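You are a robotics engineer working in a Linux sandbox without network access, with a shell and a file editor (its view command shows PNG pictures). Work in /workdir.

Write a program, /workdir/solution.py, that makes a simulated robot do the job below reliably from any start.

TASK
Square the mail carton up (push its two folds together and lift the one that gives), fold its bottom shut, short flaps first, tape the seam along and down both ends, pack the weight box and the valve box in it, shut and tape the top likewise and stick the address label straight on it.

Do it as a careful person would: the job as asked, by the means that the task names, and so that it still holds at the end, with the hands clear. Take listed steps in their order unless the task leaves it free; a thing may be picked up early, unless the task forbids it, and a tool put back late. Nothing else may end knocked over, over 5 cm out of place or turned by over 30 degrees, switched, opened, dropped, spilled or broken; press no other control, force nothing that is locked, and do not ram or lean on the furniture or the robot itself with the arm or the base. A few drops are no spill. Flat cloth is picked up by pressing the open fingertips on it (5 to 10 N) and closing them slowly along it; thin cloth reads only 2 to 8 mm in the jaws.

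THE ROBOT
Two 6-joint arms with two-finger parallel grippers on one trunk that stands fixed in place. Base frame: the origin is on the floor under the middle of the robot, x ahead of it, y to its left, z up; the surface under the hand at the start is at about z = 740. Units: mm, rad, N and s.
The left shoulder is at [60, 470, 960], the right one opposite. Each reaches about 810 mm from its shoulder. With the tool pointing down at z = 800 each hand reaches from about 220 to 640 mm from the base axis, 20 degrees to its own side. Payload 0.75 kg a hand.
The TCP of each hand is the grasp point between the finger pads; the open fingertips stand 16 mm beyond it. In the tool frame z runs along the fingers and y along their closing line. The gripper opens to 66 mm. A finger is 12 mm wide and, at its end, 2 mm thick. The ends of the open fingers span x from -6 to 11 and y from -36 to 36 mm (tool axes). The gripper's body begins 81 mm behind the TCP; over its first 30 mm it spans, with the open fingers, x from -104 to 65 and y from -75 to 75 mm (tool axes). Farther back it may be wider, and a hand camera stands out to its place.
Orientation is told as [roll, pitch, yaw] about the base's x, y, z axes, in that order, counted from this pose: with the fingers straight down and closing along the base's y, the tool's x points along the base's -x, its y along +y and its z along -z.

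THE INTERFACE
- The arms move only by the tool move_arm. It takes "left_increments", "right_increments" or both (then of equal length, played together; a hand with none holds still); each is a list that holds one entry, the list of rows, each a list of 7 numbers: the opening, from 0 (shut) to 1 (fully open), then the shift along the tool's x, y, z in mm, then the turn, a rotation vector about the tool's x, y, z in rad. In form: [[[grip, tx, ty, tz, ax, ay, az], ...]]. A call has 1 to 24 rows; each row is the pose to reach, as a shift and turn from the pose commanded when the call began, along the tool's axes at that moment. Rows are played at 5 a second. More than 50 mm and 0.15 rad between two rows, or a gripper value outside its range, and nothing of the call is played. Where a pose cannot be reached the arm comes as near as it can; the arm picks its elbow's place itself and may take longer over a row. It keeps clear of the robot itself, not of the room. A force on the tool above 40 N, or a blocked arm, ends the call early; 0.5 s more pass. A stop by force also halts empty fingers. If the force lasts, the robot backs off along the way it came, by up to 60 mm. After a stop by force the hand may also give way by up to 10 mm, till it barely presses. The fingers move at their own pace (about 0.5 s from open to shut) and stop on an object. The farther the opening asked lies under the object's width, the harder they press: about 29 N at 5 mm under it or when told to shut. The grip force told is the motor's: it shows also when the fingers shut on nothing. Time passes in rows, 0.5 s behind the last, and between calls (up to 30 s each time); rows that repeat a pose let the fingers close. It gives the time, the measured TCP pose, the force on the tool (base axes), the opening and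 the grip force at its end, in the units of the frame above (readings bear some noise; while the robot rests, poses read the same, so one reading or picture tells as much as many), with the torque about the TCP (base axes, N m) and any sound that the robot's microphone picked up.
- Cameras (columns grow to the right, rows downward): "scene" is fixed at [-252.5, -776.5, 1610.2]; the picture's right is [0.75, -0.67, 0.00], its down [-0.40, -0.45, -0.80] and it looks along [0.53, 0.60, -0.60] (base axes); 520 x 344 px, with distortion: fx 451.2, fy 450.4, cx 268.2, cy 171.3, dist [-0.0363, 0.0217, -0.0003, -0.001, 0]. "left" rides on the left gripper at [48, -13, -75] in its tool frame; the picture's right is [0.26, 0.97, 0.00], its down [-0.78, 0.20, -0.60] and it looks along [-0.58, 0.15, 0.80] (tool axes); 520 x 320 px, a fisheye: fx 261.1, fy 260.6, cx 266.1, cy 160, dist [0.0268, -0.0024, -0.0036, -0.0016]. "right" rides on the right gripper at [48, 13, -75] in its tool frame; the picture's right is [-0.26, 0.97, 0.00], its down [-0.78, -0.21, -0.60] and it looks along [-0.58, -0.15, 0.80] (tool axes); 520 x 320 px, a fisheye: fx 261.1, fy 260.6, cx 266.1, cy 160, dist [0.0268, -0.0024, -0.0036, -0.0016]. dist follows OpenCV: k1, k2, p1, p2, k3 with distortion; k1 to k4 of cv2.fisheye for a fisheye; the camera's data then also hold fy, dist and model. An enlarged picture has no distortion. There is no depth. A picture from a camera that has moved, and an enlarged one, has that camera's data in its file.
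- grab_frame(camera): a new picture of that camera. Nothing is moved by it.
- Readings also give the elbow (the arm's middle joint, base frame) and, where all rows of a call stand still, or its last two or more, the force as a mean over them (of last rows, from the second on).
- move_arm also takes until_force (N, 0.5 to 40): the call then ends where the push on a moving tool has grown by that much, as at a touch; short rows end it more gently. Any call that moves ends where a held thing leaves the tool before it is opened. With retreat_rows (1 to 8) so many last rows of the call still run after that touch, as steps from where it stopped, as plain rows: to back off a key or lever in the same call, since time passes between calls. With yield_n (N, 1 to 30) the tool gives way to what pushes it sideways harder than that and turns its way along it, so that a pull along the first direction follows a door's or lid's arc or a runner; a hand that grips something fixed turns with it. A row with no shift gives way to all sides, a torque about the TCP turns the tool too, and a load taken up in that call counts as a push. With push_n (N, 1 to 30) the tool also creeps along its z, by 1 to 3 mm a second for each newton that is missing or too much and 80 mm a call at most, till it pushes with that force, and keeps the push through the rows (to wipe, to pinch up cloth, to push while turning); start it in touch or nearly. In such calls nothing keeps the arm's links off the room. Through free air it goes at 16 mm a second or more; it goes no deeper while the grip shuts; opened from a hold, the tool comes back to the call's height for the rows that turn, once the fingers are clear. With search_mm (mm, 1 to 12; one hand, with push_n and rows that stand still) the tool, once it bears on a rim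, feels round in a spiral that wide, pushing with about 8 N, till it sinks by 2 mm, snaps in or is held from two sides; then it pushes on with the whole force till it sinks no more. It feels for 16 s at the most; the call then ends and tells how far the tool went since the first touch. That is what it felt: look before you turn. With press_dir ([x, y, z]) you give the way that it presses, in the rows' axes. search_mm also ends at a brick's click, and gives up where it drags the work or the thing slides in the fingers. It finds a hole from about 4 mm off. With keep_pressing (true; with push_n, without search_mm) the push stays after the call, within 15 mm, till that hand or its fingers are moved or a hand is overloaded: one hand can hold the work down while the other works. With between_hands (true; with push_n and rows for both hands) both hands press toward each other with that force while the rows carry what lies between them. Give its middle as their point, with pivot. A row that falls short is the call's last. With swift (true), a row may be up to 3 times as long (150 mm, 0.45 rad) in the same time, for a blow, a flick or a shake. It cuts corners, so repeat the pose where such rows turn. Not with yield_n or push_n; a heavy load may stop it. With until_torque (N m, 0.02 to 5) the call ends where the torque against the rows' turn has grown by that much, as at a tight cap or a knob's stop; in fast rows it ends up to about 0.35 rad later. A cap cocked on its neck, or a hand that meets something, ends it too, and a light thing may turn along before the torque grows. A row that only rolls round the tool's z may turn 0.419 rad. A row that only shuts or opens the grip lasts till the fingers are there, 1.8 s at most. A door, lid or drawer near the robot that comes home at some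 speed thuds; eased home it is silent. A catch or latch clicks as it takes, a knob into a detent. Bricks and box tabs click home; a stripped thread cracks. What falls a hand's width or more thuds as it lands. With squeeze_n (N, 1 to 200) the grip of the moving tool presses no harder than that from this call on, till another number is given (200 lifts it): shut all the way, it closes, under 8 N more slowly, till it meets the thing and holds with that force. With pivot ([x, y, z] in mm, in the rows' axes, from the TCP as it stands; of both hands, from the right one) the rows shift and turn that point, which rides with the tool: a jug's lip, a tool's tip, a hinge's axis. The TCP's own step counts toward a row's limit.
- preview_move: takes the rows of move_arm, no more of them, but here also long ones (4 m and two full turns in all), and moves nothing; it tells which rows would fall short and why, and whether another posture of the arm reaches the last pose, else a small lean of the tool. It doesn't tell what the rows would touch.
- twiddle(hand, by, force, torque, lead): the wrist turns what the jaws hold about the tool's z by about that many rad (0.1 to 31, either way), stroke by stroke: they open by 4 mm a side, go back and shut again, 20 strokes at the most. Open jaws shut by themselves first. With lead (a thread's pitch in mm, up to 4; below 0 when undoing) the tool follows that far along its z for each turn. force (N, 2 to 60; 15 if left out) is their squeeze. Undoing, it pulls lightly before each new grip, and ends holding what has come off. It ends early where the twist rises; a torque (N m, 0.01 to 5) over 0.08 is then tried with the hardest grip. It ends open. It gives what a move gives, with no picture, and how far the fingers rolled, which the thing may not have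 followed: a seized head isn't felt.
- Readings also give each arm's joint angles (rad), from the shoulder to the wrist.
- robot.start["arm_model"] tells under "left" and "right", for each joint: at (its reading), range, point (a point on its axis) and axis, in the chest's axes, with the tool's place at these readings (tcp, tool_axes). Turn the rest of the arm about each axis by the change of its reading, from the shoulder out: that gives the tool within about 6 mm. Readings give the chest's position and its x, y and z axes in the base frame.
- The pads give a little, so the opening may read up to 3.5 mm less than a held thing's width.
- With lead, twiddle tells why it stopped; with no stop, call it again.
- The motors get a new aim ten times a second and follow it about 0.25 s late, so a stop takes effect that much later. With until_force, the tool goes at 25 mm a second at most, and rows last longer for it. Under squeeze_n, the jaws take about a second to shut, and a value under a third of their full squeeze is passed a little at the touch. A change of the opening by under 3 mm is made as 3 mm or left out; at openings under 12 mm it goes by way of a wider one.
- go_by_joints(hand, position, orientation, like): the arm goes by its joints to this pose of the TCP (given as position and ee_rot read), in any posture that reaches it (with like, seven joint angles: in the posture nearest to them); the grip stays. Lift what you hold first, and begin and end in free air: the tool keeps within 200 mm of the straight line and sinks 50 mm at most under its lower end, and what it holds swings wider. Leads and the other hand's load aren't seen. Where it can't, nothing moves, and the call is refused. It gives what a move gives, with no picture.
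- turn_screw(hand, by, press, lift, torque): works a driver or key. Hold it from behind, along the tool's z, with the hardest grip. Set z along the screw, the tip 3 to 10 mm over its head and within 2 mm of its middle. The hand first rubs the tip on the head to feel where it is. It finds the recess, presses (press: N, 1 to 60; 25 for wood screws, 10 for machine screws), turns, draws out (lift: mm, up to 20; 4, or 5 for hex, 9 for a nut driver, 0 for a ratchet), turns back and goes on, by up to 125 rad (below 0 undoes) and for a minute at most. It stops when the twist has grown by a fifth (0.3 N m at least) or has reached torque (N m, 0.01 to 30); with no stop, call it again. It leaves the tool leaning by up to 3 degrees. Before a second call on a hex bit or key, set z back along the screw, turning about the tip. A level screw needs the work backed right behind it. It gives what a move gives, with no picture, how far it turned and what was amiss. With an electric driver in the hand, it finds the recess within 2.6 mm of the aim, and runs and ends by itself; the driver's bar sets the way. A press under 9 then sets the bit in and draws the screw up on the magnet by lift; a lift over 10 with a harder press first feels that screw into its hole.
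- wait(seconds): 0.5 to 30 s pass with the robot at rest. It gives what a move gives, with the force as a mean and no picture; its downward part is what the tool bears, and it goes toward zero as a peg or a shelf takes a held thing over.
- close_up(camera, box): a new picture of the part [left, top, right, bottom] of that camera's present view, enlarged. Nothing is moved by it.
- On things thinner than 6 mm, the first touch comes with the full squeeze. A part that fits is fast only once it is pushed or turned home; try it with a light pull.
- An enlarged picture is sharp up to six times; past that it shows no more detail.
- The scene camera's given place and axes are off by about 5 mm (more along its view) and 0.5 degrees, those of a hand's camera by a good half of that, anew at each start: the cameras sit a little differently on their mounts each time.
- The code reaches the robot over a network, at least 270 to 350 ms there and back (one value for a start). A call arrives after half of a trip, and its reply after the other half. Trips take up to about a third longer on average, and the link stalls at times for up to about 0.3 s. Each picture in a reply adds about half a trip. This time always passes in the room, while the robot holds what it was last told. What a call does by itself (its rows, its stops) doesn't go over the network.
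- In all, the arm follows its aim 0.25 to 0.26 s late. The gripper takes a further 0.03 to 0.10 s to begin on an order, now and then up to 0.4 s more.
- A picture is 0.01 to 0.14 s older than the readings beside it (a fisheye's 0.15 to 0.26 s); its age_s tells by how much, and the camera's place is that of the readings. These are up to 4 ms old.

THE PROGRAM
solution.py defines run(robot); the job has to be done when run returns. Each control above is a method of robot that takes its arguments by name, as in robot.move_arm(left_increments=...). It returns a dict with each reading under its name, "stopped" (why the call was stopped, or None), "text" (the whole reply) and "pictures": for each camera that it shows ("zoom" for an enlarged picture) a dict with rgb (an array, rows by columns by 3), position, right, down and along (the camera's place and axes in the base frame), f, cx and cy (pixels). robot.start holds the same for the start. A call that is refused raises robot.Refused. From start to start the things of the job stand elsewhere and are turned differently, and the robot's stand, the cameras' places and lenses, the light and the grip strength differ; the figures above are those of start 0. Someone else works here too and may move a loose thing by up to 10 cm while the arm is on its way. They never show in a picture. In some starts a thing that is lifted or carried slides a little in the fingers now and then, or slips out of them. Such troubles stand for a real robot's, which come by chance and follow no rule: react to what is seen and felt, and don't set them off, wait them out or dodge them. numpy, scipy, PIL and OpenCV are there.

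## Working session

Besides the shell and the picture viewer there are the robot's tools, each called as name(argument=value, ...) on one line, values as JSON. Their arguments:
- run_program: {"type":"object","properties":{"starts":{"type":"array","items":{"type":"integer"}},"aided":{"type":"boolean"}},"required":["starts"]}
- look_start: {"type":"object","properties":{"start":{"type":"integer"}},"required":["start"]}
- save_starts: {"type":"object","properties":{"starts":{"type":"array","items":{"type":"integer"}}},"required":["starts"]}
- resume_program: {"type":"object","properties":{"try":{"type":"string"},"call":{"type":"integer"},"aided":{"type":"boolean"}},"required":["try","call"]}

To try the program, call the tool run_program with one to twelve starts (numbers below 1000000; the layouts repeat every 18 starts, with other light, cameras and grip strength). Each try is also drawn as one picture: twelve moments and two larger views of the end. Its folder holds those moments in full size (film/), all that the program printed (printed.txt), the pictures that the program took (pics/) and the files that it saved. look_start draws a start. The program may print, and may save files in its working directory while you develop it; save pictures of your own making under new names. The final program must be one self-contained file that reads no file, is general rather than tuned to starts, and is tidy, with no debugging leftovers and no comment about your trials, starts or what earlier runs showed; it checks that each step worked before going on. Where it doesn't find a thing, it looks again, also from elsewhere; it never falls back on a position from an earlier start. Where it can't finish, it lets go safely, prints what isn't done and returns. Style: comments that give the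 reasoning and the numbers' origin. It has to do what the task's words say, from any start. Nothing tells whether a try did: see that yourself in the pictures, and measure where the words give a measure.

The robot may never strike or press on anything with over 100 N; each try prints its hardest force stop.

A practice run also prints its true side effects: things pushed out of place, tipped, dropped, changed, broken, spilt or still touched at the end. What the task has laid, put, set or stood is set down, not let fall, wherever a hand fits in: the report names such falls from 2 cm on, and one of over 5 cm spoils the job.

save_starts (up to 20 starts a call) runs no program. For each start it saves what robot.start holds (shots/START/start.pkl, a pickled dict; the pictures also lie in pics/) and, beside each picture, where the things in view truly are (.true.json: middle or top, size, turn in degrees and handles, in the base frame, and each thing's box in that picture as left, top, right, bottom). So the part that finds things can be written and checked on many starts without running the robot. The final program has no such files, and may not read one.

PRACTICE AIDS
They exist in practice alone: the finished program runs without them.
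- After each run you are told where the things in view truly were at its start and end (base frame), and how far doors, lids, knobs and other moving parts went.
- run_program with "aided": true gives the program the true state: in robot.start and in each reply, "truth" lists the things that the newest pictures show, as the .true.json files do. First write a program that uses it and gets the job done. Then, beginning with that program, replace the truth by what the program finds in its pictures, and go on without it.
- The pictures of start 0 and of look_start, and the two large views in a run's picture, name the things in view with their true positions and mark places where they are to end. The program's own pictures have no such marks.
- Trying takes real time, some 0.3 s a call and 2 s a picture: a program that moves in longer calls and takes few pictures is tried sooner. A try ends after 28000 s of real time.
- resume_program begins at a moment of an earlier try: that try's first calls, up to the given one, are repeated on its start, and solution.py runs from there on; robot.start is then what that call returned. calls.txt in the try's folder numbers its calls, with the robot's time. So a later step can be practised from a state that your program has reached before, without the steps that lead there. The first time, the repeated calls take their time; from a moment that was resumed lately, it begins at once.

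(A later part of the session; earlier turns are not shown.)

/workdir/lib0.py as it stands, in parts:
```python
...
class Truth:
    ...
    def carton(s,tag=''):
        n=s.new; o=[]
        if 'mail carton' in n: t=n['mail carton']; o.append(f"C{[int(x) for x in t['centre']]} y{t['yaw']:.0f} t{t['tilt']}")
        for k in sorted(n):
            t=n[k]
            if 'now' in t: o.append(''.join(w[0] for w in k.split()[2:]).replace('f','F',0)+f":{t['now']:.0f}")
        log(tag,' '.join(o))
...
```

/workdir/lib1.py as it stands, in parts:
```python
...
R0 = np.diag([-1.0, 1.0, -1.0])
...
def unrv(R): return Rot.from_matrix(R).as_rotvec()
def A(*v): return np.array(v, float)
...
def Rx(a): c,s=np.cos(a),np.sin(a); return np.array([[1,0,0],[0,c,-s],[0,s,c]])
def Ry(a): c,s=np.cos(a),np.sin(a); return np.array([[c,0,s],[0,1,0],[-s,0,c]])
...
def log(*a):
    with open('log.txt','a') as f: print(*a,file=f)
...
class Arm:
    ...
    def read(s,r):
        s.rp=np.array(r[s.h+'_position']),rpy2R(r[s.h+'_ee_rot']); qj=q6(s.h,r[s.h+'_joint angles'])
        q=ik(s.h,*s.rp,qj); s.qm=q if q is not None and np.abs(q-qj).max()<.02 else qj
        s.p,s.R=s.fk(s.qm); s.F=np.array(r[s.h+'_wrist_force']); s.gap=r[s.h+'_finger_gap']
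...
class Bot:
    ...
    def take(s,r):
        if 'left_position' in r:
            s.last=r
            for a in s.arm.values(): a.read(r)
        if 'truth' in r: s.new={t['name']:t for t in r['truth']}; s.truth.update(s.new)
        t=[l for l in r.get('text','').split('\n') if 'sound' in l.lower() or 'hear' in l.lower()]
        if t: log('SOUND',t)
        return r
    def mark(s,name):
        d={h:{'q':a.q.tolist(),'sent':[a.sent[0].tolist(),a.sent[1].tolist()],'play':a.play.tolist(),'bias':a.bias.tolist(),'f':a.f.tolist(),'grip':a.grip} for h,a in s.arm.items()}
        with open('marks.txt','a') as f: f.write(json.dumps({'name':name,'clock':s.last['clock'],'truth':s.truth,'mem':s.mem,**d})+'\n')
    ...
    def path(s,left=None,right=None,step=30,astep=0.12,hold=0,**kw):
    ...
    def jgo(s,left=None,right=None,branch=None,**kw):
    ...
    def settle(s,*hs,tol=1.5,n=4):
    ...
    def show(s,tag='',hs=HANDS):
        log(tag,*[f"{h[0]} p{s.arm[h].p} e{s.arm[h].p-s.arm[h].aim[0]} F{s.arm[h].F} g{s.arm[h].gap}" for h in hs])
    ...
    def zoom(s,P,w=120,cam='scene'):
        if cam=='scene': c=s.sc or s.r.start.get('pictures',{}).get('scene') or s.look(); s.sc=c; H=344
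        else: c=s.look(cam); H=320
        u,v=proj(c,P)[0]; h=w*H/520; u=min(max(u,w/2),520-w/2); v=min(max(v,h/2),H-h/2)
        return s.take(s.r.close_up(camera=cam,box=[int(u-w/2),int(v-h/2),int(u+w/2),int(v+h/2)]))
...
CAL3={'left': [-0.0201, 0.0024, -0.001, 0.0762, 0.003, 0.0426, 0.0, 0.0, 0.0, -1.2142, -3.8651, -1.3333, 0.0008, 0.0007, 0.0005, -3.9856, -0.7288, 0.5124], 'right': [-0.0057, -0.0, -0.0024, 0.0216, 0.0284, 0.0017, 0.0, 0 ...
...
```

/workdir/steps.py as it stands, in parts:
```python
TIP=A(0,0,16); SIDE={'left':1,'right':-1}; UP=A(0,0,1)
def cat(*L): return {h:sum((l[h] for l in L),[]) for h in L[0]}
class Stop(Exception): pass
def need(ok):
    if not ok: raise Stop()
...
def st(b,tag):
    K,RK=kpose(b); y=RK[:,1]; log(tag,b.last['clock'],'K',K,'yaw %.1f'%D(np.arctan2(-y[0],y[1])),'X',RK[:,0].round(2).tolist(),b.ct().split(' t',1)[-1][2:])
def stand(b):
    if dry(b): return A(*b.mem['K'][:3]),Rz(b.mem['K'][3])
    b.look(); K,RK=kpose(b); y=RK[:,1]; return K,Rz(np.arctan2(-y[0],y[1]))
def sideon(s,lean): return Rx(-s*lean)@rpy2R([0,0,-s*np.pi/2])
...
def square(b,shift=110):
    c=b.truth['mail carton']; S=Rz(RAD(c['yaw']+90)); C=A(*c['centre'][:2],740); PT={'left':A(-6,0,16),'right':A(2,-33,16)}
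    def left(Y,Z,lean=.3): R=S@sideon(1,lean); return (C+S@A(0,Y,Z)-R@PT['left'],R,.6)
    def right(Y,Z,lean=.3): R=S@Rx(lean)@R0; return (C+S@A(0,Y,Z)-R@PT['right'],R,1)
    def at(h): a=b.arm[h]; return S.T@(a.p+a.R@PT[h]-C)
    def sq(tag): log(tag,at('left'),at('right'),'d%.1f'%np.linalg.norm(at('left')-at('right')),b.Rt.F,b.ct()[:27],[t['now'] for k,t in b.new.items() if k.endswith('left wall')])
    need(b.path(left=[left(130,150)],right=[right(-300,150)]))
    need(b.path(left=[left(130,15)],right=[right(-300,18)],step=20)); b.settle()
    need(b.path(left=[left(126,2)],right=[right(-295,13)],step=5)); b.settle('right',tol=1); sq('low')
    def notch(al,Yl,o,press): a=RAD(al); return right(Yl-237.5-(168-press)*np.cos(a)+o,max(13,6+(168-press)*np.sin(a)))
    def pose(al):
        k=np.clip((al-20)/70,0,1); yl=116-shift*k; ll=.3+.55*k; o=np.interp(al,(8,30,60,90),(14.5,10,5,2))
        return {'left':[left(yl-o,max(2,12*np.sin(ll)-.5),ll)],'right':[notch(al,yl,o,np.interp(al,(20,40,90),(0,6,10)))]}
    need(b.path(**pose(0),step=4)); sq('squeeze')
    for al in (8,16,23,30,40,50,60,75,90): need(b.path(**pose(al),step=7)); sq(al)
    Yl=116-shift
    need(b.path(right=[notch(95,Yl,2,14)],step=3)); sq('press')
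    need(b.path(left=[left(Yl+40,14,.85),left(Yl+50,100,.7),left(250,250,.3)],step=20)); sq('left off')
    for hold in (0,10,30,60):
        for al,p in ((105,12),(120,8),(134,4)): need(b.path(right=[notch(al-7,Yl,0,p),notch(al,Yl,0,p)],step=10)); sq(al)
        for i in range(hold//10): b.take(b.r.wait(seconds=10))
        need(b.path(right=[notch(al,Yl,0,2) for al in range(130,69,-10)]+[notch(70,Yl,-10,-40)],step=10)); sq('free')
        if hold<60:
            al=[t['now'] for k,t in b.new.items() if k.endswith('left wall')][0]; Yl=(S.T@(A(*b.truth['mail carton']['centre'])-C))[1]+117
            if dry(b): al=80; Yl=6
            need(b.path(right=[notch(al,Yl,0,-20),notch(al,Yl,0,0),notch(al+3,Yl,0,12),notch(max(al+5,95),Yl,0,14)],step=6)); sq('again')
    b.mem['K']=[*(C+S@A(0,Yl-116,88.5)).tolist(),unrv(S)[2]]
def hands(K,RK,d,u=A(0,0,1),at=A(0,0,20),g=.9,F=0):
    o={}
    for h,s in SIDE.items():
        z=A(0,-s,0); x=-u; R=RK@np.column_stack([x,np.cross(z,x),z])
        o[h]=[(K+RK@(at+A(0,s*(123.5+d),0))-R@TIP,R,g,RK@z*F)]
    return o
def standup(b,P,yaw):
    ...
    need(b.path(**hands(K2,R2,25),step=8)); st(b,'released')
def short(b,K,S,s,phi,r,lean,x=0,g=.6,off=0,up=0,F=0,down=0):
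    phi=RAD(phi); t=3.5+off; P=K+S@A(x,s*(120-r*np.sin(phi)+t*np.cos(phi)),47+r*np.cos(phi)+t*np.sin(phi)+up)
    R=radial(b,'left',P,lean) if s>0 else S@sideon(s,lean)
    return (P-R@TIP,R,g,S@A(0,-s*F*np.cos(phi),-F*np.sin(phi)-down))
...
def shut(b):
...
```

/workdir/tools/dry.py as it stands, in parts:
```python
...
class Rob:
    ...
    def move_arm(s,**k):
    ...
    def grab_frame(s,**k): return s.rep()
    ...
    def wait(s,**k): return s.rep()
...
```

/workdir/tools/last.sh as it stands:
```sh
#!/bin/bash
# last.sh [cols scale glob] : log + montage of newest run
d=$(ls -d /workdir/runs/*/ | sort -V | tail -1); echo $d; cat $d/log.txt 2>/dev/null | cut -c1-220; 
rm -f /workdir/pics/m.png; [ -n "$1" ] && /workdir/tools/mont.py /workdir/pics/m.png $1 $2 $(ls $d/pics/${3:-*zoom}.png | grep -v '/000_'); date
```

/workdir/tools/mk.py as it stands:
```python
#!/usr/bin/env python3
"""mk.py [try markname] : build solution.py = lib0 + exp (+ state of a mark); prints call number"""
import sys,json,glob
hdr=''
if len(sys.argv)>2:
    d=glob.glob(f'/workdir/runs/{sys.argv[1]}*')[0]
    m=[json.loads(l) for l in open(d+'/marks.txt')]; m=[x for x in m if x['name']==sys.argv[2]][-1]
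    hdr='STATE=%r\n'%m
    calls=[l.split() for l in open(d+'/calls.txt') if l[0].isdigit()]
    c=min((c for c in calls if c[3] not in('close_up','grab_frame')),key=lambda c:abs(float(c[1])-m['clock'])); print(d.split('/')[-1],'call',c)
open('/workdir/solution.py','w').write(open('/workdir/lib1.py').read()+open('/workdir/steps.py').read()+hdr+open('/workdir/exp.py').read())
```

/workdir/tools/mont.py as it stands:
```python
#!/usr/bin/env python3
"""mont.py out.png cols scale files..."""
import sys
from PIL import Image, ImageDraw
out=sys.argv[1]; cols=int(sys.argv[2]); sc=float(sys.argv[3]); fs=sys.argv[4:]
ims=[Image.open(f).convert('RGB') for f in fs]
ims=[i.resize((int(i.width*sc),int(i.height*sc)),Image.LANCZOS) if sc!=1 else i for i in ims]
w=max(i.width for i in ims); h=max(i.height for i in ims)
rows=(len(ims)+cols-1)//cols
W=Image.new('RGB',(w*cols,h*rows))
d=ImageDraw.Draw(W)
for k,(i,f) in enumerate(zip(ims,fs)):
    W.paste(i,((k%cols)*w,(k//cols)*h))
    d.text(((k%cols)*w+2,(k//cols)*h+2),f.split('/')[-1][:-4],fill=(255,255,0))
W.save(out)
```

run_program(starts=[3], aided=true)

```text
start 3: the program ran to its end; ended at 58 s after 27 calls; force stops 1, the hardest at 44 N; side effects: mo carton right is still touched; picture: runs/041_start3/film.png
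truly, at the start (base frame, mm): mail carton middle [390.0, -115.0, 742.0], turned -90.0 degrees; weight box middle [420.0, 183.0, 758.0], turned -107.0 degrees; mail carton inside top [345.0, -115.0, 828.0], turned -90.0 degrees; valve box middle [277.0, 147.0, 760.0], turned 64.0 degrees; address label middle [515.0, 130.0, 815.0], turned -90.0 degrees; mail carton left bottom flap middle [300.0, -80.0, 749.0], turned to 0.0 degrees (shut 90.0, open 0.0); label feeder middle [541.0, 130.0, 777.0], turned -90.0 degrees; mail carton front bottom flap middle [296.0, -115.0, 742.0], turned to 0.0 degrees (shut 90.0, open 0.0); mail carton left wall middle [390.0, -80.0, 749.0], turned to 2.0 degrees (shut 90.0, open 0.0); mail carton back bottom flap middle [296.0, -285.0, 752.0], turned to 0.0 degrees (shut 90.0, open 0.0); mail carton left top flap middle [480.0, -80.0, 749.0], turned to 0.0 degrees (shut 90.0, open 0.0); mail carton back wall middle [390.0, -285.0, 752.0], turned to 178.0 degrees (shut 90.0, open 0.0); mail carton front top flap middle [484.0, -115.0, 742.0], turned to 0.0 degrees (shut 90.0, open 0.0); mail carton back top flap middle [484.0, -285.0, 752.0], turned to 0.0 degrees (shut 90.0, open 0.0)
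truly, at the end (base frame, mm): mail carton middle [398.0, -48.0, 743.0], turned -90.0 degrees; weight box middle [420.0, 183.0, 758.0], turned -107.0 degrees; mail carton inside top [353.0, -48.0, 829.0], turned -90.0 degrees; valve box middle [277.0, 147.0, 760.0], turned 64.0 degrees; address label middle [515.0, 130.0, 815.0], turned -90.0 degrees; mail carton back wall middle [397.0, -141.0, 889.0], turned to 122.8 degrees (shut 90.0, open 0.0); mail carton right wall middle [397.0, -216.0, 814.0], turned to 57.2 degrees (shut 90.0, open 0.0); mail carton right bottom flap middle [307.0, -216.0, 814.0], turned to -0.0 degrees (shut 90.0, open 0.0); mail carton back bottom flap middle [303.0, -140.0, 889.0], turned to 0.0 degrees (shut 90.0, open 0.0); mail carton right top flap middle [487.0, -217.0, 814.0], turned to -0.0 degrees (shut 90.0, open 0.0); mail carton back top flap middle [491.0, -142.0, 889.0], turned to 0.0 degrees (shut 90.0, open 0.0); mail carton left wall middle [399.0, 27.0, 817.0], turned to 57.2 degrees (shut 90.0, open 0.0); mail carton left bottom flap middle [309.0, 28.0, 817.0], turned to 0.0 degrees (shut 90.0, open 0.0); mail carton left top flap middle [488.0, 24.0, 816.0], turned to 3.7 degrees (shut 90.0, open 0.0); mail carton front bottom flap middle [304.0, -48.0, 743.0], turned to 0.6 degrees (shut 90.0, open 0.0); mail carton front top flap middle [492.0, -49.0, 742.0], turned to -0.0 degrees (shut 90.0, open 0.0)
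truly, parts that move: mail carton left bottom flap turns from 90 (shut) to 0 (open) degrees: 0 at the start, 0 to 0 on the way, 0 at the end; mail carton front bottom flap turns from 90 (shut) to 0 (open) degrees: 0 at the start, 0 to 0.6 on the way, 0.6 at the end; mail carton left wall turns from 90 (shut) to 0 (open) degrees: 2 at the start, 2 to 135 on the way, 57.2 at the end; mail carton back bottom flap turns from 90 (shut) to 0 (open) degrees: 0 at the start, 0 to 0 on the way, 0 at the end; mail carton left top flap turns from 90 (shut) to 0 (open) degrees: 0 at the start, 0 to 3.7 on the way, 3.7 at the end; mail carton back wall turns from 90 (shut) to 0 (open) degrees: 178 at the start, 45 to 178 on the way, 122.8 at the end; mail carton front top flap turns from 90 (shut) to 0 (open) degrees: 0 at the start, 0 to 0.3 on the way, -0 at the end; mail carton back top flap turns from 90 (shut) to 0 (open) degrees: 0 at the start, 0 to 0 on the way, 0 at the end
```

```bash
cd /workdir && tools/last.sh
```

```text
/workdir/runs/041_start3/
low [  0.4 125.8   3.9] [   0.3 -294.2   13.3] d420.1 [-6.7 -0.4  2. ] C[390, -115, 742] y-90 t0 b [2.0]
squeeze [  7.4 116.2   3.4] [   3.4 -288.9   12.4] d405.2 [ -7.3 -17.7   6.3] C[395, -115, 742] y-90 t0 b [2.0]
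8 [  7.4 116.1   3.5] [   3.6 -287.9   28.1] d404.8 [  0.  -15.2  -4.9] C[395, -115, 742] y-90 t0 b [7.3]
16 [  7.5 115.9   3.7] [   3.3 -283.4   52.7] d402.3 [ -1.9 -13.6  -4.8] C[395, -115, 742] y-91 t0 b [15.7]
23 [  8.9 112.3   4. ] [   4.4 -280.    73.3] d398.4 [ -1.4 -12.   -2.3] C[397, -120, 742] y-91 t0 b [23.1]
30 [ 11.  103.5   4.8] [   3.2 -280.    91.4] d393.3 [-1.8 -9.7 -2.2] C[397, -129, 742] y-91 t0 b [30.3]
40 [12.1 89.9  6.1] [   3.8 -278.2  112.9] d383.4 [-0.8 -9.4 -1.5] C[399, -143, 743] y-91 t0 b [40.0]
50 [12.7 75.   7.3] [   3.  -274.   133.1] d371.1 [-1.1 -7.  -0.7] C[399, -158, 743] y-91 t1 b [49.7]
60 [13.4 59.4  8.3] [   3.8 -266.3  150.2] d355.4 [-0.6 -6.9  0.9] C[399, -174, 744] y-92 t1 b [59.7]
75 [14.7 37.6  9.9] [   3.8 -251.8  167.2] d329.6 [-0.8 -5.2  3. ] C[399, -197, 745] y-92 t1 b [74.0]
90 [17.5 16.6 11.2] [   6.5 -232.   174.6] d297.7 [-5.5 -4.7 14.6] C[401, -218, 745] y-92 t2 b [88.5]
press [17.5 15.2 11.3] [   7.1 -214.1  174.8] d281.8 [-6.4 -3.5 18.2] C[401, -219, 746] y-92 t2 b [95.1]
left off [  0.2 250.2 247.9] [   7.2 -212.5  174.9] d468.5 [-5.5 -2.5 18.7] C[401, -219, 742] y-92 t0 b [93.8]
105 [  0.  250.6 248. ] [   7.9 -186.5  171.2] d443.9 [-2.4 -0.8 15.5] C[401, -219, 742] y-92 t0 b [102.7]
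120 [  0.1 250.6 248. ] [   2.  -148.2  150.3] d410.6 [-6.1 -1.9  4.3] C[395, -234, 742] y-91 t0 b [122.3]
134 [  0.1 250.6 248. ] [   1.5 -118.4  127.2] d388.2 [-6.2 -5.6  4.6] C[395, -235, 742] y-91 t0 b [135.0]
free [  0.1 250.5 248.1] [   1.2 -314.9  200.9] d567.4 [-0.6  0.9 -5.1] C[396, -234, 742] y-91 t0 b [74.2]
again [  0.1 250.8 248.4] [   2.2 -227.7  159.6] d486.7 [-7.3 -3.7  1.1] C[397, -153, 742] y-91 t0 b [65.6]
105 [ -0.1 250.7 248.5] [   2.  -200.4  158.6] d460.0 [-6.8 -3.6  0.6] C[397, -123, 742] y-91 t0 b [64.7]
120 [ -0.1 250.7 248.5] [   1.1 -161.9  146.1] d425.1 [-7.4 -4.7  1.4] C[397, -63, 742] y-91 t0 bb [56.2]
STOPPED 57.5 stopped in row 6 (right hand): the force on the tool passed its limit at 44 N (the readings are from after the stop); the commanded pose is now the measured one
stop
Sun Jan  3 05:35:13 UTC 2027
```

```bash
cd /workdir && cut -c1-100 runs/041_start3/calls.txt | sed -n 18,30p; cat > solution.py <<'E'
def run(robot):
    for i in range(3): r=robot.wait(seconds=20)
    r=robot.move_arm(right_increments=[[[1,0,-3*k,-8*k,0,0,0] for k in range(1,13)]])
    for i in range(3):
        r=robot.grab_frame(camera='scene'); open('log.txt','a').write(str([t['now'] for t in r['truth'] if t['name'].endswith('wall')])+'\n'); robot.wait(seconds=15)
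E
```

```text
18 34.7 s move_arm
19 36.2 s move_arm
20 38.1 s move_arm
21 40.1 s move_arm
22 45.9 s move_arm
23 46.9 s move_arm
24 52.0 s move_arm
25 53.5 s move_arm
26 55.4 s move_arm
27 57.5 s move_arm
```

resume_program(try="041_start3", call=21, aided=true)

```text
start 3: the program ran to its end; ended at 155 s after 10 calls; force stops 0; side effects: none; picture: runs/042_start3/film.png
truly, at the start (base frame, mm): mail carton middle [390.0, -115.0, 742.0], turned -90.0 degrees; weight box middle [420.0, 183.0, 758.0], turned -107.0 degrees; mail carton inside top [345.0, -115.0, 828.0], turned -90.0 degrees; valve box middle [277.0, 147.0, 760.0], turned 64.0 degrees; address label middle [515.0, 130.0, 815.0], turned -90.0 degrees; mail carton left bottom flap middle [300.0, -80.0, 749.0], turned to 0.0 degrees (shut 90.0, open 0.0); label feeder middle [541.0, 130.0, 777.0], turned -90.0 degrees; mail carton front bottom flap middle [296.0, -115.0, 742.0], turned to 0.0 degrees (shut 90.0, open 0.0); mail carton left wall middle [390.0, -80.0, 749.0], turned to 2.0 degrees (shut 90.0, open 0.0); mail carton back bottom flap middle [296.0, -285.0, 752.0], turned to 0.0 degrees (shut 90.0, open 0.0); mail carton left top flap middle [480.0, -80.0, 749.0], turned to 0.0 degrees (shut 90.0, open 0.0); mail carton back wall middle [390.0, -285.0, 752.0], turned to 178.0 degrees (shut 90.0, open 0.0); mail carton front top flap middle [484.0, -115.0, 742.0], turned to 0.0 degrees (shut 90.0, open 0.0); mail carton back top flap middle [484.0, -285.0, 752.0], turned to 0.0 degrees (shut 90.0, open 0.0)
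truly, at the end (base frame, mm): mail carton middle [395.0, -238.0, 742.0], turned -91.0 degrees; weight box middle [420.0, 183.0, 758.0], turned -107.0 degrees; mail carton inside top [350.0, -237.0, 828.0], turned -91.0 degrees; valve box middle [277.0, 147.0, 760.0], turned 64.0 degrees; address label middle [515.0, 130.0, 815.0], turned -90.0 degrees; mail carton back wall middle [395.0, -225.0, 915.0], turned to 85.9 degrees (shut 90.0, open 0.0); mail carton back bottom flap middle [301.0, -224.0, 915.0], turned to 0.0 degrees (shut 90.0, open 0.0); mail carton back top flap middle [489.0, -227.0, 915.0], turned to 0.0 degrees (shut 90.0, open 0.0); mail carton right wall middle [392.0, -353.0, 829.0], turned to 94.1 degrees (shut 90.0, open 0.0); mail carton right bottom flap middle [302.0, -352.0, 828.0], turned to 0.0 degrees (shut 90.0, open 0.0); mail carton right top flap middle [482.0, -355.0, 828.0], turned to 0.0 degrees (shut 90.0, open 0.0); mail carton left wall middle [397.0, -110.0, 828.0], turned to 94.1 degrees (shut 90.0, open 0.0); mail carton left bottom flap middle [307.0, -108.0, 828.0], turned to -0.0 degrees (shut 90.0, open 0.0); mail carton left top flap middle [487.0, -111.0, 828.0], turned to -0.0 degrees (shut 90.0, open 0.0); mail carton front bottom flap middle [301.0, -236.0, 742.0], turned to 0.6 degrees (shut 90.0, open 0.0); mail carton front top flap middle [488.0, -240.0, 742.0], turned to 0.0 degrees (shut 90.0, open 0.0)
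truly, parts that move: mail carton left bottom flap turns from 90 (shut) to 0 (open) degrees: 0 at the start, 0 to 0 on the way, -0 at the end; mail carton front bottom flap turns from 90 (shut) to 0 (open) degrees: 0 at the start, 0 to 0.6 on the way, 0.6 at the end; mail carton left wall turns from 90 (shut) to 0 (open) degrees: 2 at the start, 2 to 135 on the way, 94.1 at the end; mail carton back bottom flap turns from 90 (shut) to 0 (open) degrees: 0 at the start, 0 to 0 on the way, 0 at the end; mail carton left top flap turns from 90 (shut) to 0 (open) degrees: 0 at the start, 0 to 0 on the way, -0 at the end; mail carton back wall turns from 90 (shut) to 0 (open) degrees: 178 at the start, 45 to 178 on the way, 85.9 at the end; mail carton front top flap turns from 90 (shut) to 0 (open) degrees: 0 at the start, 0 to 0 on the way, 0 at the end; mail carton back top flap turns from 90 (shut) to 0 (open) degrees: 0 at the start, 0 to 0 on the way, 0 at the end
```

```bash
cd /workdir && tools/last.sh
```

```text
/workdir/runs/042_start3/
[85.7, 94.3, 94.3]
[85.9, 94.1, 94.1]
[85.9, 94.1, 94.1]
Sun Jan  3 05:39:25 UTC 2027
```

```bash
cd /workdir
python3 - <<'E'
s=open('steps.py').read()
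i=s.index("    for hold in (0,10,30,60)"); j=s.index("def hands(")
s=s[:i]+'''    need(b.path(right=[notch(al,Yl,0,np.interp(al,(105,134),(12,4))) for al in (100,106,113,120,127,134)],step=10)); sq('over')
    for i in range(2): b.take(b.r.wait(seconds=18))
    need(b.path(right=[notch(al,Yl,0,2) for al in range(130,79,-10)]+[notch(75,Yl,-10,-40)],step=10)); sq('free')
    b.mem['K']=[*(C+S@A(0,Yl-116,88.5)).tolist(),unrv(S)[2]]
'''+s[j:]
s=s.replace("    for al in (8,16,23,30,40,50,60,75,90): need(b.path(**pose(al),step=7)); sq(al)","    need(b.path(**cat(*map(pose,(8,16,23,30,40,50,60,70,80,90))),step=7)); sq(90)")
open('steps.py','w').write(s)
E
cat > exp.py <<'E'
def run(robot):
    b=Bot(robot,CAL3)
    try:
        square(b); b.mark('sq')
        standup(b,(375,-160),RAD(22)); b.mark('up')
        shut(b); b.mark('shut')
    except Stop: log('stop')
E
tools/mk.py && tools/dry.py 3
```

```text
dry ok: 60 calls 120 s
```

run_program(starts=[3], aided=true)

```text
start 3: the program ran to its end; ended at 136 s after 41 calls; force stops 1, the hardest at 40 N; side effects: mo carton back bottom is still touched; mo carton front bottom is still touched; picture: runs/043_start3/film.png
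truly, at the start (base frame, mm): mail carton middle [390.0, -115.0, 742.0], turned -90.0 degrees; weight box middle [420.0, 183.0, 758.0], turned -107.0 degrees; mail carton inside top [345.0, -115.0, 828.0], turned -90.0 degrees; valve box middle [277.0, 147.0, 760.0], turned 64.0 degrees; address label middle [515.0, 130.0, 815.0], turned -90.0 degrees; mail carton left bottom flap middle [300.0, -80.0, 749.0], turned to 0.0 degrees (shut 90.0, open 0.0); label feeder middle [541.0, 130.0, 777.0], turned -90.0 degrees; mail carton front bottom flap middle [296.0, -115.0, 742.0], turned to 0.0 degrees (shut 90.0, open 0.0); mail carton left wall middle [390.0, -80.0, 749.0], turned to 2.0 degrees (shut 90.0, open 0.0); mail carton back bottom flap middle [296.0, -285.0, 752.0], turned to 0.0 degrees (shut 90.0, open 0.0); mail carton left top flap middle [480.0, -80.0, 749.0], turned to 0.0 degrees (shut 90.0, open 0.0); mail carton back wall middle [390.0, -285.0, 752.0], turned to 178.0 degrees (shut 90.0, open 0.0); mail carton front top flap middle [484.0, -115.0, 742.0], turned to 0.0 degrees (shut 90.0, open 0.0); mail carton back top flap middle [484.0, -285.0, 752.0], turned to 0.0 degrees (shut 90.0, open 0.0)
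truly, at the end (base frame, mm): mail carton middle [257.0, -180.0, 876.0], turned -94.0 degrees; weight box middle [420.0, 183.0, 758.0], turned -107.0 degrees; mail carton inside top [343.0, -187.0, 921.0], turned -94.0 degrees; valve box middle [277.0, 147.0, 760.0], turned 64.0 degrees; address label middle [515.0, 130.0, 815.0], turned -90.0 degrees; mail carton front bottom flap middle [263.0, -181.0, 970.0], turned to 8.0 degrees (shut 90.0, open 0.0); mail carton back bottom flap middle [430.0, -186.0, 970.0], turned to 0.3 degrees (shut 90.0, open 0.0); mail carton back wall middle [430.0, -186.0, 876.0], turned to 87.9 degrees (shut 90.0, open 0.0); mail carton right bottom flap middle [336.0, -262.0, 923.0], turned to 90.2 degrees (shut 90.0, open 0.0); mail carton right wall middle [335.0, -305.0, 876.0], turned to 92.1 degrees (shut 90.0, open 0.0); mail carton left bottom flap middle [351.0, -99.0, 946.0], turned to 58.5 degrees (shut 90.0, open 0.0); mail carton back top flap middle [428.0, -186.0, 783.0], turned to 3.1 degrees (shut 90.0, open 0.0); mail carton right top flap middle [335.0, -305.0, 787.0], turned to 0.0 degrees (shut 90.0, open 0.0); mail carton left wall middle [353.0, -62.0, 876.0], turned to 92.1 degrees (shut 90.0, open 0.0); mail carton front top flap middle [255.0, -180.0, 783.0], turned to -1.9 degrees (shut 90.0, open 0.0); mail carton left top flap middle [353.0, -62.0, 787.0], turned to -0.0 degrees (shut 90.0, open 0.0)
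truly, parts that move: mail carton left bottom flap turns from 90 (shut) to 0 (open) degrees: 0 at the start, 0 to 100.4 on the way, 58.5 at the end; mail carton front bottom flap turns from 90 (shut) to 0 (open) degrees: 0 at the start, 0 to 8 on the way, 8 at the end; mail carton left wall turns from 90 (shut) to 0 (open) degrees: 2 at the start, 2 to 135 on the way, 92.1 at the end; mail carton back bottom flap turns from 90 (shut) to 0 (open) degrees: 0 at the start, 0 to 3.9 on the way, 0.3 at the end; mail carton left top flap turns from 90 (shut) to 0 (open) degrees: 0 at the start, 0 to 0 on the way, -0 at the end; mail carton back wall turns from 90 (shut) to 0 (open) degrees: 178 at the start, 45 to 178 on the way, 87.9 at the end; mail carton front top flap turns from 90 (shut) to 0 (open) degrees: 0 at the start, -1.9 to 5.7 on the way, -1.9 at the end; mail carton back top flap turns from 90 (shut) to 0 (open) degrees: 0 at the start, -3.6 to 3.1 on the way, 3.1 at the end
```

```bash
cd /workdir && tools/last.sh 2 1
```

```text
/workdir/runs/043_start3/
low [  1.3 124.4   3.9] [   0.1 -295.    13.2] d419.4 [-7.1 -0.4  3.1] C[390, -115, 742] y-90 t0 b [2.0]
squeeze [  9.2 115.8   3.4] [   2.8 -289.5   12.2] d405.4 [ -7.9 -19.3   5.1] C[396, -115, 742] y-91 t0 b [2.0]
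90 [18.  13.2 11.5] [   6.7 -232.3  174.7] d295.0 [-4.2 -5.5 13.9] C[401, -221, 745] y-92 t2 b [89.4]
press [17.6 11.8 11.2] [   7.2 -213.8  174.4] d278.6 [-5.3 -2.1 18. ] C[401, -222, 746] y-92 t2 b [96.4]
left off [  2.  249.8 249.7] [   6.9 -212.8  174.6] d468.6 [-4.8 -2.1 18.8] C[401, -222, 742] y-92 t0 b [94.8]
over [  2.  250.  249.8] [   1.6 -119.5  127.3] d389.3 [-6.8 -8.   4.9] C[395, -236, 742] y-91 t0 b [135.0]
free [  2.  250.  250.1] [   0.3 -295.6  205.9] d547.4 [-0.6  1.3 -5.8] C[395, -237, 742] y-91 t0 b [84.6]
turned 88.6 K [ 377.1 -159.6  902.8] yaw 22.3 X [0.0, 0.0, -1.0]  bb:0 bt:0 bw:92 Fb:0 Ft:0 lb:-0 lt:-0 lw:88 rb:0 rt:0 rw:88
 l p[340.5 -24.  902.1] e[-0.8 -0.8 -3.9] F[ 1.3  1.9 -7.2] g59.1 r p[ 446.  -282.7  904.7] e[ 0.2 -0.8 -1.3] F[-4.7 -9.1  3.6] g59.1
released 92.6 K [ 376.5 -158.   876.3] yaw 22.5 X [0.0, -0.0, -1.0]  bb:0 bt:0 bw:92 Fb:0 Ft:0 lb:-0 lt:-0 lw:88 rb:0 rt:0 rw:88
short 102.6 K [ 376.1 -156.2  876.3] yaw 23.8 X [0.0, 0.0, -1.0]  bb:0 bt:1 bw:92 Fb:0 Ft:-0 lb:100 lt:-0 lw:88 rb:117 rt:0 rw:88
 l p[313.4 -87.8 930.4] e[-1.5  1.5 -3.7] F[ 1.1 -3.   6.5] g0.0 r p[ 406.1 -229.7  924.1] e[-0.6  1.   0.2] F[2.8 3.1 6.1] g39.9
pressed 103.9 K [ 376.  -155.2  877.4] yaw 23.8 X [0.0, -0.01, -1.0]  bb:0 bt:1 bw:92 Fb:0 Ft:-0 lb:99 lt:-0 lw:88 rb:120 rt:0 rw:88
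 l p[312.4 -85.2 931.3] e[-1.   0.7  3.2] F[ 4.5 -9.3 17.1] g0.0 r p[ 406.  -229.3  923.7] e[-0.7  1.4 -0.2] F[1.7 2.2 6.8] g39.9
over 109.5 K [ 377.  -156.   876.3] yaw 23.8 X [0.0, 0.0, -1.0]  bb:0 bt:1 bw:92 Fb:0 Ft:-0 lb:98 lt:-0 lw:88 rb:156 rt:0 rw:88
 l p[312.7 -85.  931.7] e[-0.7  0.8  3.6] F[ 5.  -9.1 18.8] g0.0 r p[ 411.7 -241.9  893.6] e[-2.7  7.4  3.9] F[ 0.1 10.6 13.6] g39.9
right free 111.8 K [ 377.  -156.   876.3] yaw 23.8 X [0.0, 0.0, -1.0]  bb:0 bt:1 bw:92 Fb:0 Ft:-0 lb:98 lt:-0 lw:88 rb:90 rt:0 rw:88
back 124.5 K [ 323.8 -175.5  876.3] yaw 2.2 X [0.0, -0.0, -1.0]  bb:4 bt:-4 bw:88 Fb:0 Ft:6 lb:98 lt:-0 lw:92 rb:90 rt:0 rw:92
 l p[305.5 -87.8 931.3] e[-8.  -1.9  3.2] F[ 0.6 -7.9 18.4] g0.0 r p[ 435.6 -230.8  936.7] e[-7.7  1.1 -9.8] F[-8.3  1.2 10.8] g0.0
ready 130.6 K [ 319.  -174.2  876.7] yaw 4.0 X [-0.0, 0.0, -1.0]  bb:1 bt:-2 bw:92 Fb:0 Ft:2 lb:58 lt:-0 lw:88 rb:90 rt:0 rw:88
STOPPED 136.1 stopped in row 22 (left hand): the force on the tool passed its limit at 40 N (the readings are from after the stop); the commanded pose is now the measured one
stop
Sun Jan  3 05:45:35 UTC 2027
```

```bash
cd /workdir
python3 - <<'E'
s=open('steps.py').read()
i=s.index("def short(")
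s=s[:i]+'''def short(b,K,S,s,phi,r,lean,g=.6,off=0,up=0,F=0):
    phi=RAD(phi); t=3.5+off; P=K+S@A(0,s*(120-r*np.sin(phi)+t*np.cos(phi)),47+r*np.cos(phi)+t*np.sin(phi)+up)
    R=S@sideon(s,lean)
    return (P-R@TIP,R,g,S@A(0,-s*F*np.cos(phi),-F*np.sin(phi)))
def long(b,K,S,s,phi,r,Y,off=0,up=0,dx=0,lean=.8,F=0,g=1):
    phi=RAD(phi); t=3.5+off; f=S@A(s*F*np.cos(phi),0,-F*np.sin(phi))
    u=85-r*np.sin(phi)+t*np.cos(phi); z=51+r*np.cos(phi)+t*np.sin(phi)+up
    if s>0: P=K+S@A(-u-35+dx,Y,z+4*np.sin(phi)); R=S@sideon(1,lean); return (P-R@TIP,R,1,f)
    R=S@Rx(lean)@R0; return (K+S@A(u+6*np.cos(phi),Y,z)-R@TIP,R,g,f)
def shut(b,over=127,hold=60):
    K,S=stand(b); sf=lambda *a,**k:short(b,K,S,*a,**k); lf=lambda *a,**k:long(b,K,S,*a,**k)
    def both(*rows,**k): return {h:[sf(s,p,r,l+(dl if s>0 else 0),F=F,**k) for p,r,l,dl,F in rows] for h,s in SIDE.items()}
    w=both((0,55,.8,0,0),off=25); need(b.jgo(**{h:w[h][0][:3] for h in w})); b.settle()
    need(b.path(**both((0,55,.8,0,2),(20,55,.8,0,3),(45,55,.7,.05,4),(70,55,.6,.1,4),(90,52,.5,.2,4),(110,50,.45,.2,4),(over-3,48,.42,.2,4)),step=8)); st(b,'short'); b.show(); b.zoom(K+A(0,0,50),200)
    for i in range(hold//20): b.take(b.r.wait(seconds=20))
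    need(b.path(**both((105,50,.45,.2,0),(80,52,.5,.2,0)),step=10)); need(b.path(**both((80,52,.5,.2,0),up=120))); st(b,'free'); b.mark('shorts')
    K,S=stand(b)
    need(b.jgo(left=lf(1,0,62,25,25,70)[:3],right=lf(-1,0,62,20,20,60,lean=0)[:3]))
    need(b.path(left=[lf(1,0,62,25,15)],right=[lf(-1,0,62,20,12,lean=0)])); b.settle()
    for ps in ((0,10,20),(30,45),(60,75,90)):
        k=lambda p:np.clip((p-30)/60,0,1)
        need(b.path(left=[lf(1,p,62,25+10*k(p),F=5) for p in ps],right=[lf(-1,p,62,20-90*k(p),F=5,lean=.3*k(p),g=1-k(p)) for p in ps],step=7)); st(b,ps[-1]); b.show()
    b.zoom(K+A(0,0,50),200); K,S=stand(b)
    need(b.path(left=[lf(1,90,62,35,F=5),lf(1,90,62,35,dx=58,F=5),lf(1,90,62,35,dx=58,F=16)],step=8)); st(b,'straddle'); b.show()
    need(b.path(right=[lf(-1,90,62,-110,up=80,lean=.3,g=0)])); st(b,'right off'); b.show(); b.zoom(K+A(0,0,50),200)
'''
open('steps.py','w').write(s)
E
cat > exp.py <<'E'
def run(robot):
    b=Bot(robot,CAL3)
    try:
        shut(b); b.mark('shut')
    except Stop: log('stop')
E
tools/mk.py 043 up && tools/dry.py 3
```

```text
043_start3 call ['23', '92.6', 's', 'move_arm']
 l p[338.4 -74.2 893.8] e[ -3.8   4.6 -18.3] F[0 0 0] g20 r p[ 408.2 -244.1  904.2] e[ 1.5 -5.5 -9.5] F[0 0 0] g20
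free 17.6 K [ 376.5 -158.   876.3] yaw 22.5 X [0.0, -0.0, -1.0]  bb:0 bt:0 bw:92 Fb:0 Ft:0 lb:-0 lt:-0 lw:88 rb:0 rt:0 rw:88
UNREACHABLE j right [ 473.7  -98.6 1065. ]
UNREACHABLE j right [ 473.7  -98.6 1065. ]
  File "/workdir/solution.py", line 298, in shut
    need(b.jgo(left=lf(1,0,62,25,25,70)[:3],right=lf(-1,0,62,20,20,60,lean=0)[:3]))
         ~~~~~^^^^^^^^^^^^^^^^^^^^^^^^^^^^^^^^^^^^^^^^^^^^^^^^^^^^^^^^^^^^^^^^^^^^
  File "/workdir/solution.py", line 175, in jgo
    if sols is None: log('UNREACHABLE j',h,p); raise RuntimeError('unreachable')
                                               ^^^^^^^^^^^^^^^^^^^^^^^^^^^^^^^^^
RuntimeError: unreachable
```

```bash
cd /workdir && python3 - <<'E'
s=open('steps.py').read()
s=s.replace("f=S@A(s*F*np.cos(phi),0,-F*np.sin(phi))\n","f=S@A(-s*F*np.cos(phi),0,-F*np.sin(phi))\n")
s=s.replace("P=K+S@A(-u-35+dx,Y,z+4*np.sin(phi))","P=K+S@A(u+35-dx,Y,z+4*np.sin(phi))")
s=s.replace("R=S@Rx(lean)@R0; return (K+S@A(u+6*np.cos(phi),Y,z)-R@TIP,R,g,f)","R=S@Rx(lean)@Ry(-.7)@R0; return (K+S@A(-u-4*np.cos(phi),Y,z+4*np.sin(phi))-R@TIP,R,g,f)")
s=s.replace("lf(1,0,62,25,25,70)","lf(1,0,62,25,15,50)").replace("20-90*k(p),F=5,lean=.3*k(p),g=1-k(p))","20-60*k(p),F=5,lean=0,g=1-k(p))").replace("lf(-1,90,62,-110,up=80,lean=.3,g=0)","lf(-1,90,62,-80,up=80,lean=0,g=0)")
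open('steps.py','w').write(s)
E
tools/mk.py 043 up && tools/dry.py 3
```

```text
043_start3 call ['23', '92.6', 's', 'move_arm']
dry ok: 26 calls 41 s
```

resume_program(try="043_start3", call=23, aided=true)

```text
start 3: the program ran to its end; ended at 105 s after 5 calls; force stops 1, the hardest at 46 N; side effects: mo carton left bottom is still touched; mo carton right bottom is still touched; picture: runs/044_start3/film.png
truly, at the start (base frame, mm): mail carton middle [390.0, -115.0, 742.0], turned -90.0 degrees; weight box middle [420.0, 183.0, 758.0], turned -107.0 degrees; mail carton inside top [345.0, -115.0, 828.0], turned -90.0 degrees; valve box middle [277.0, 147.0, 760.0], turned 64.0 degrees; address label middle [515.0, 130.0, 815.0], turned -90.0 degrees; mail carton left bottom flap middle [300.0, -80.0, 749.0], turned to 0.0 degrees (shut 90.0, open 0.0); label feeder middle [541.0, 130.0, 777.0], turned -90.0 degrees; mail carton front bottom flap middle [296.0, -115.0, 742.0], turned to 0.0 degrees (shut 90.0, open 0.0); mail carton left wall middle [390.0, -80.0, 749.0], turned to 2.0 degrees (shut 90.0, open 0.0); mail carton back bottom flap middle [296.0, -285.0, 752.0], turned to 0.0 degrees (shut 90.0, open 0.0); mail carton left top flap middle [480.0, -80.0, 749.0], turned to 0.0 degrees (shut 90.0, open 0.0); mail carton back wall middle [390.0, -285.0, 752.0], turned to 178.0 degrees (shut 90.0, open 0.0); mail carton front top flap middle [484.0, -115.0, 742.0], turned to 0.0 degrees (shut 90.0, open 0.0); mail carton back top flap middle [484.0, -285.0, 752.0], turned to 0.0 degrees (shut 90.0, open 0.0)
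truly, at the end (base frame, mm): mail carton middle [310.0, -186.0, 876.0], turned -63.0 degrees; weight box middle [420.0, 183.0, 758.0], turned -107.0 degrees; mail carton inside top [387.0, -147.0, 921.0], turned -63.0 degrees; valve box middle [277.0, 147.0, 760.0], turned 64.0 degrees; address label middle [515.0, 130.0, 815.0], turned -90.0 degrees; mail carton left bottom flap middle [349.0, -76.0, 904.0], turned to 116.6 degrees (shut 90.0, open 0.0); mail carton right bottom flap middle [426.0, -219.0, 926.0], turned to 86.9 degrees (shut 90.0, open 0.0); mail carton left wall middle [333.0, -41.0, 876.0], turned to 87.7 degrees (shut 90.0, open 0.0); mail carton right wall middle [444.0, -258.0, 876.0], turned to 87.7 degrees (shut 90.0, open 0.0); mail carton front bottom flap middle [309.0, -187.0, 970.0], turned to -1.1 degrees (shut 90.0, open 0.0); mail carton back wall middle [467.0, -113.0, 876.0], turned to 92.3 degrees (shut 90.0, open 0.0); mail carton back bottom flap middle [468.0, -113.0, 970.0], turned to -1.2 degrees (shut 90.0, open 0.0); mail carton left top flap middle [333.0, -41.0, 787.0], turned to -0.0 degrees (shut 90.0, open 0.0); mail carton right top flap middle [444.0, -258.0, 787.0], turned to 0.0 degrees (shut 90.0, open 0.0); mail carton front top flap middle [308.0, -187.0, 783.0], turned to -1.9 degrees (shut 90.0, open 0.0); mail carton back top flap middle [466.0, -114.0, 783.0], turned to 2.3 degrees (shut 90.0, open 0.0)
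truly, parts that move: mail carton left bottom flap turns from 90 (shut) to 0 (open) degrees: 0 at the start, 0 to 117 on the way, 116.6 at the end; mail carton front bottom flap turns from 90 (shut) to 0 (open) degrees: 0 at the start, -1.1 to 0.2 on the way, -1.1 at the end; mail carton left wall turns from 90 (shut) to 0 (open) degrees: 2 at the start, 2 to 135 on the way, 87.7 at the end; mail carton back bottom flap turns from 90 (shut) to 0 (open) degrees: 0 at the start, -1.2 to 0 on the way, -1.2 at the end; mail carton left top flap turns from 90 (shut) to 0 (open) degrees: 0 at the start, 0 to 0 on the way, -0 at the end; mail carton back wall turns from 90 (shut) to 0 (open) degrees: 178 at the start, 45 to 178 on the way, 92.3 at the end; mail carton front top flap turns from 90 (shut) to 0 (open) degrees: 0 at the start, -2 to 0.4 on the way, -1.9 at the end; mail carton back top flap turns from 90 (shut) to 0 (open) degrees: 0 at the start, 0 to 2.4 on the way, 2.3 at the end
```

```bash
cd /workdir && tools/last.sh 2 1
```

```text
/workdir/runs/044_start3/
STOPPED 104.5 stopped in row 21 (right hand): the force on the tool passed its limit at 46 N (the readings are from after the stop); the commanded pose is now the measured on
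stop
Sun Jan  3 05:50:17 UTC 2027ls: cannot access '/workdir/runs/044_start3//pics/*zoom.png': No such file or directory
Traceback (most recent call last):
  File "/workdir/tools/mont.py", line 8, in <module>
    w=max(i.width for i in ims); h=max(i.height for i in ims)
ValueError: max() iterable argument is empty
```

```bash
cd /workdir && ls runs/044_start3 runs/044_start3/film; cat runs/044_start3/calls.txt | tail -6
```

```text
runs/044_start3:
calls.txt
data.jsonl
film
film.png
log.txt
pics
printed.txt
solution.py

runs/044_start3/film:
00_0s.png
01_6s.png
02_16s.png
03_48s.png
04_67s.png
05_72s.png
06_77s.png
07_83s.png
08_89s.png
09_98s.png
10_105s.png
11_105s.png
23 92.6 s move_arm
24 92.9 s grab_frame
25 97.3 s move_arm
26 98.4 s move_arm
27 99.5 s move_arm
28 104.5 s move_arm
```

View /workdir/runs/044_start3/film.png

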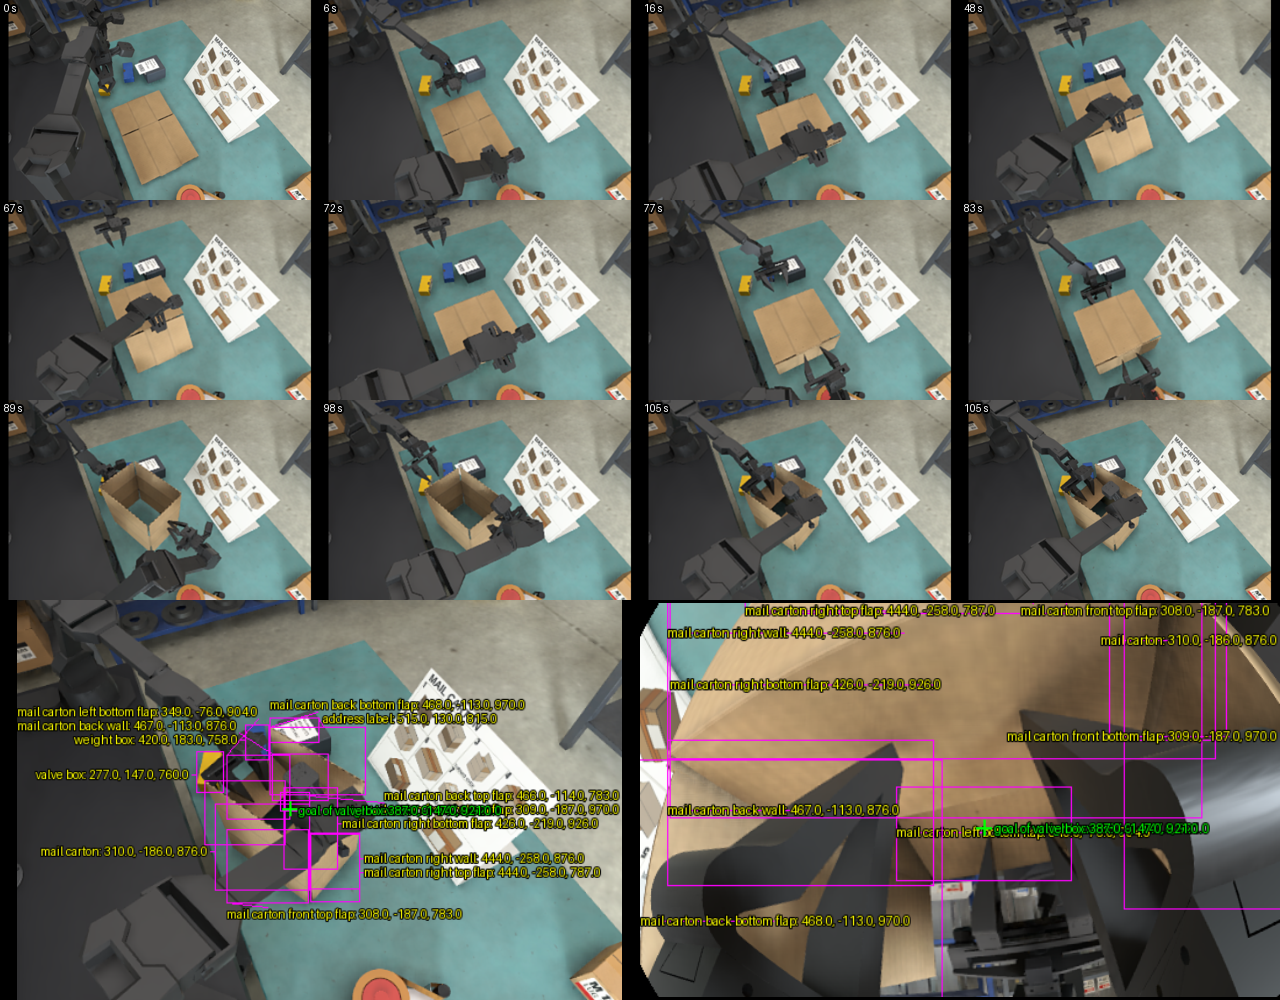

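```bash
cd /workdir && python3 - <<'E'
s=open('steps.py').read()
s=s.replace("""    need(b.path(**both((0,55,.8,0,2),(20,55,.8,0,3),(45,55,.7,.05,4),(70,55,.6,.1,4),(90,52,.5,.2,4),(110,50,.45,.2,4),(over-3,48,.42,.2,4)),step=8)); st(b,'short'); b.show(); b.zoom(K+A(0,0,50),200)
""","""    for row in ((0,55,.8,0,2),(20,55,.8,0,3),(45,55,.7,.05,4),(70,55,.6,.1,4),(90,52,.5,.2,4),(110,50,.45,.2,4),(over-3,48,.42,.2,4)):
        ok=b.path(**both(row),step=8); st(b,row[0]); b.show()
        if row[0]>60: b.zoom(K+A(0,0,70),160)
        need(ok)
""")
open('steps.py','w').write(s)
E
tools/mk.py 043 up && tools/dry.py 3
```

```text
043_start3 call ['23', '92.6', 's', 'move_arm']
dry ok: 35 calls 46 s
```

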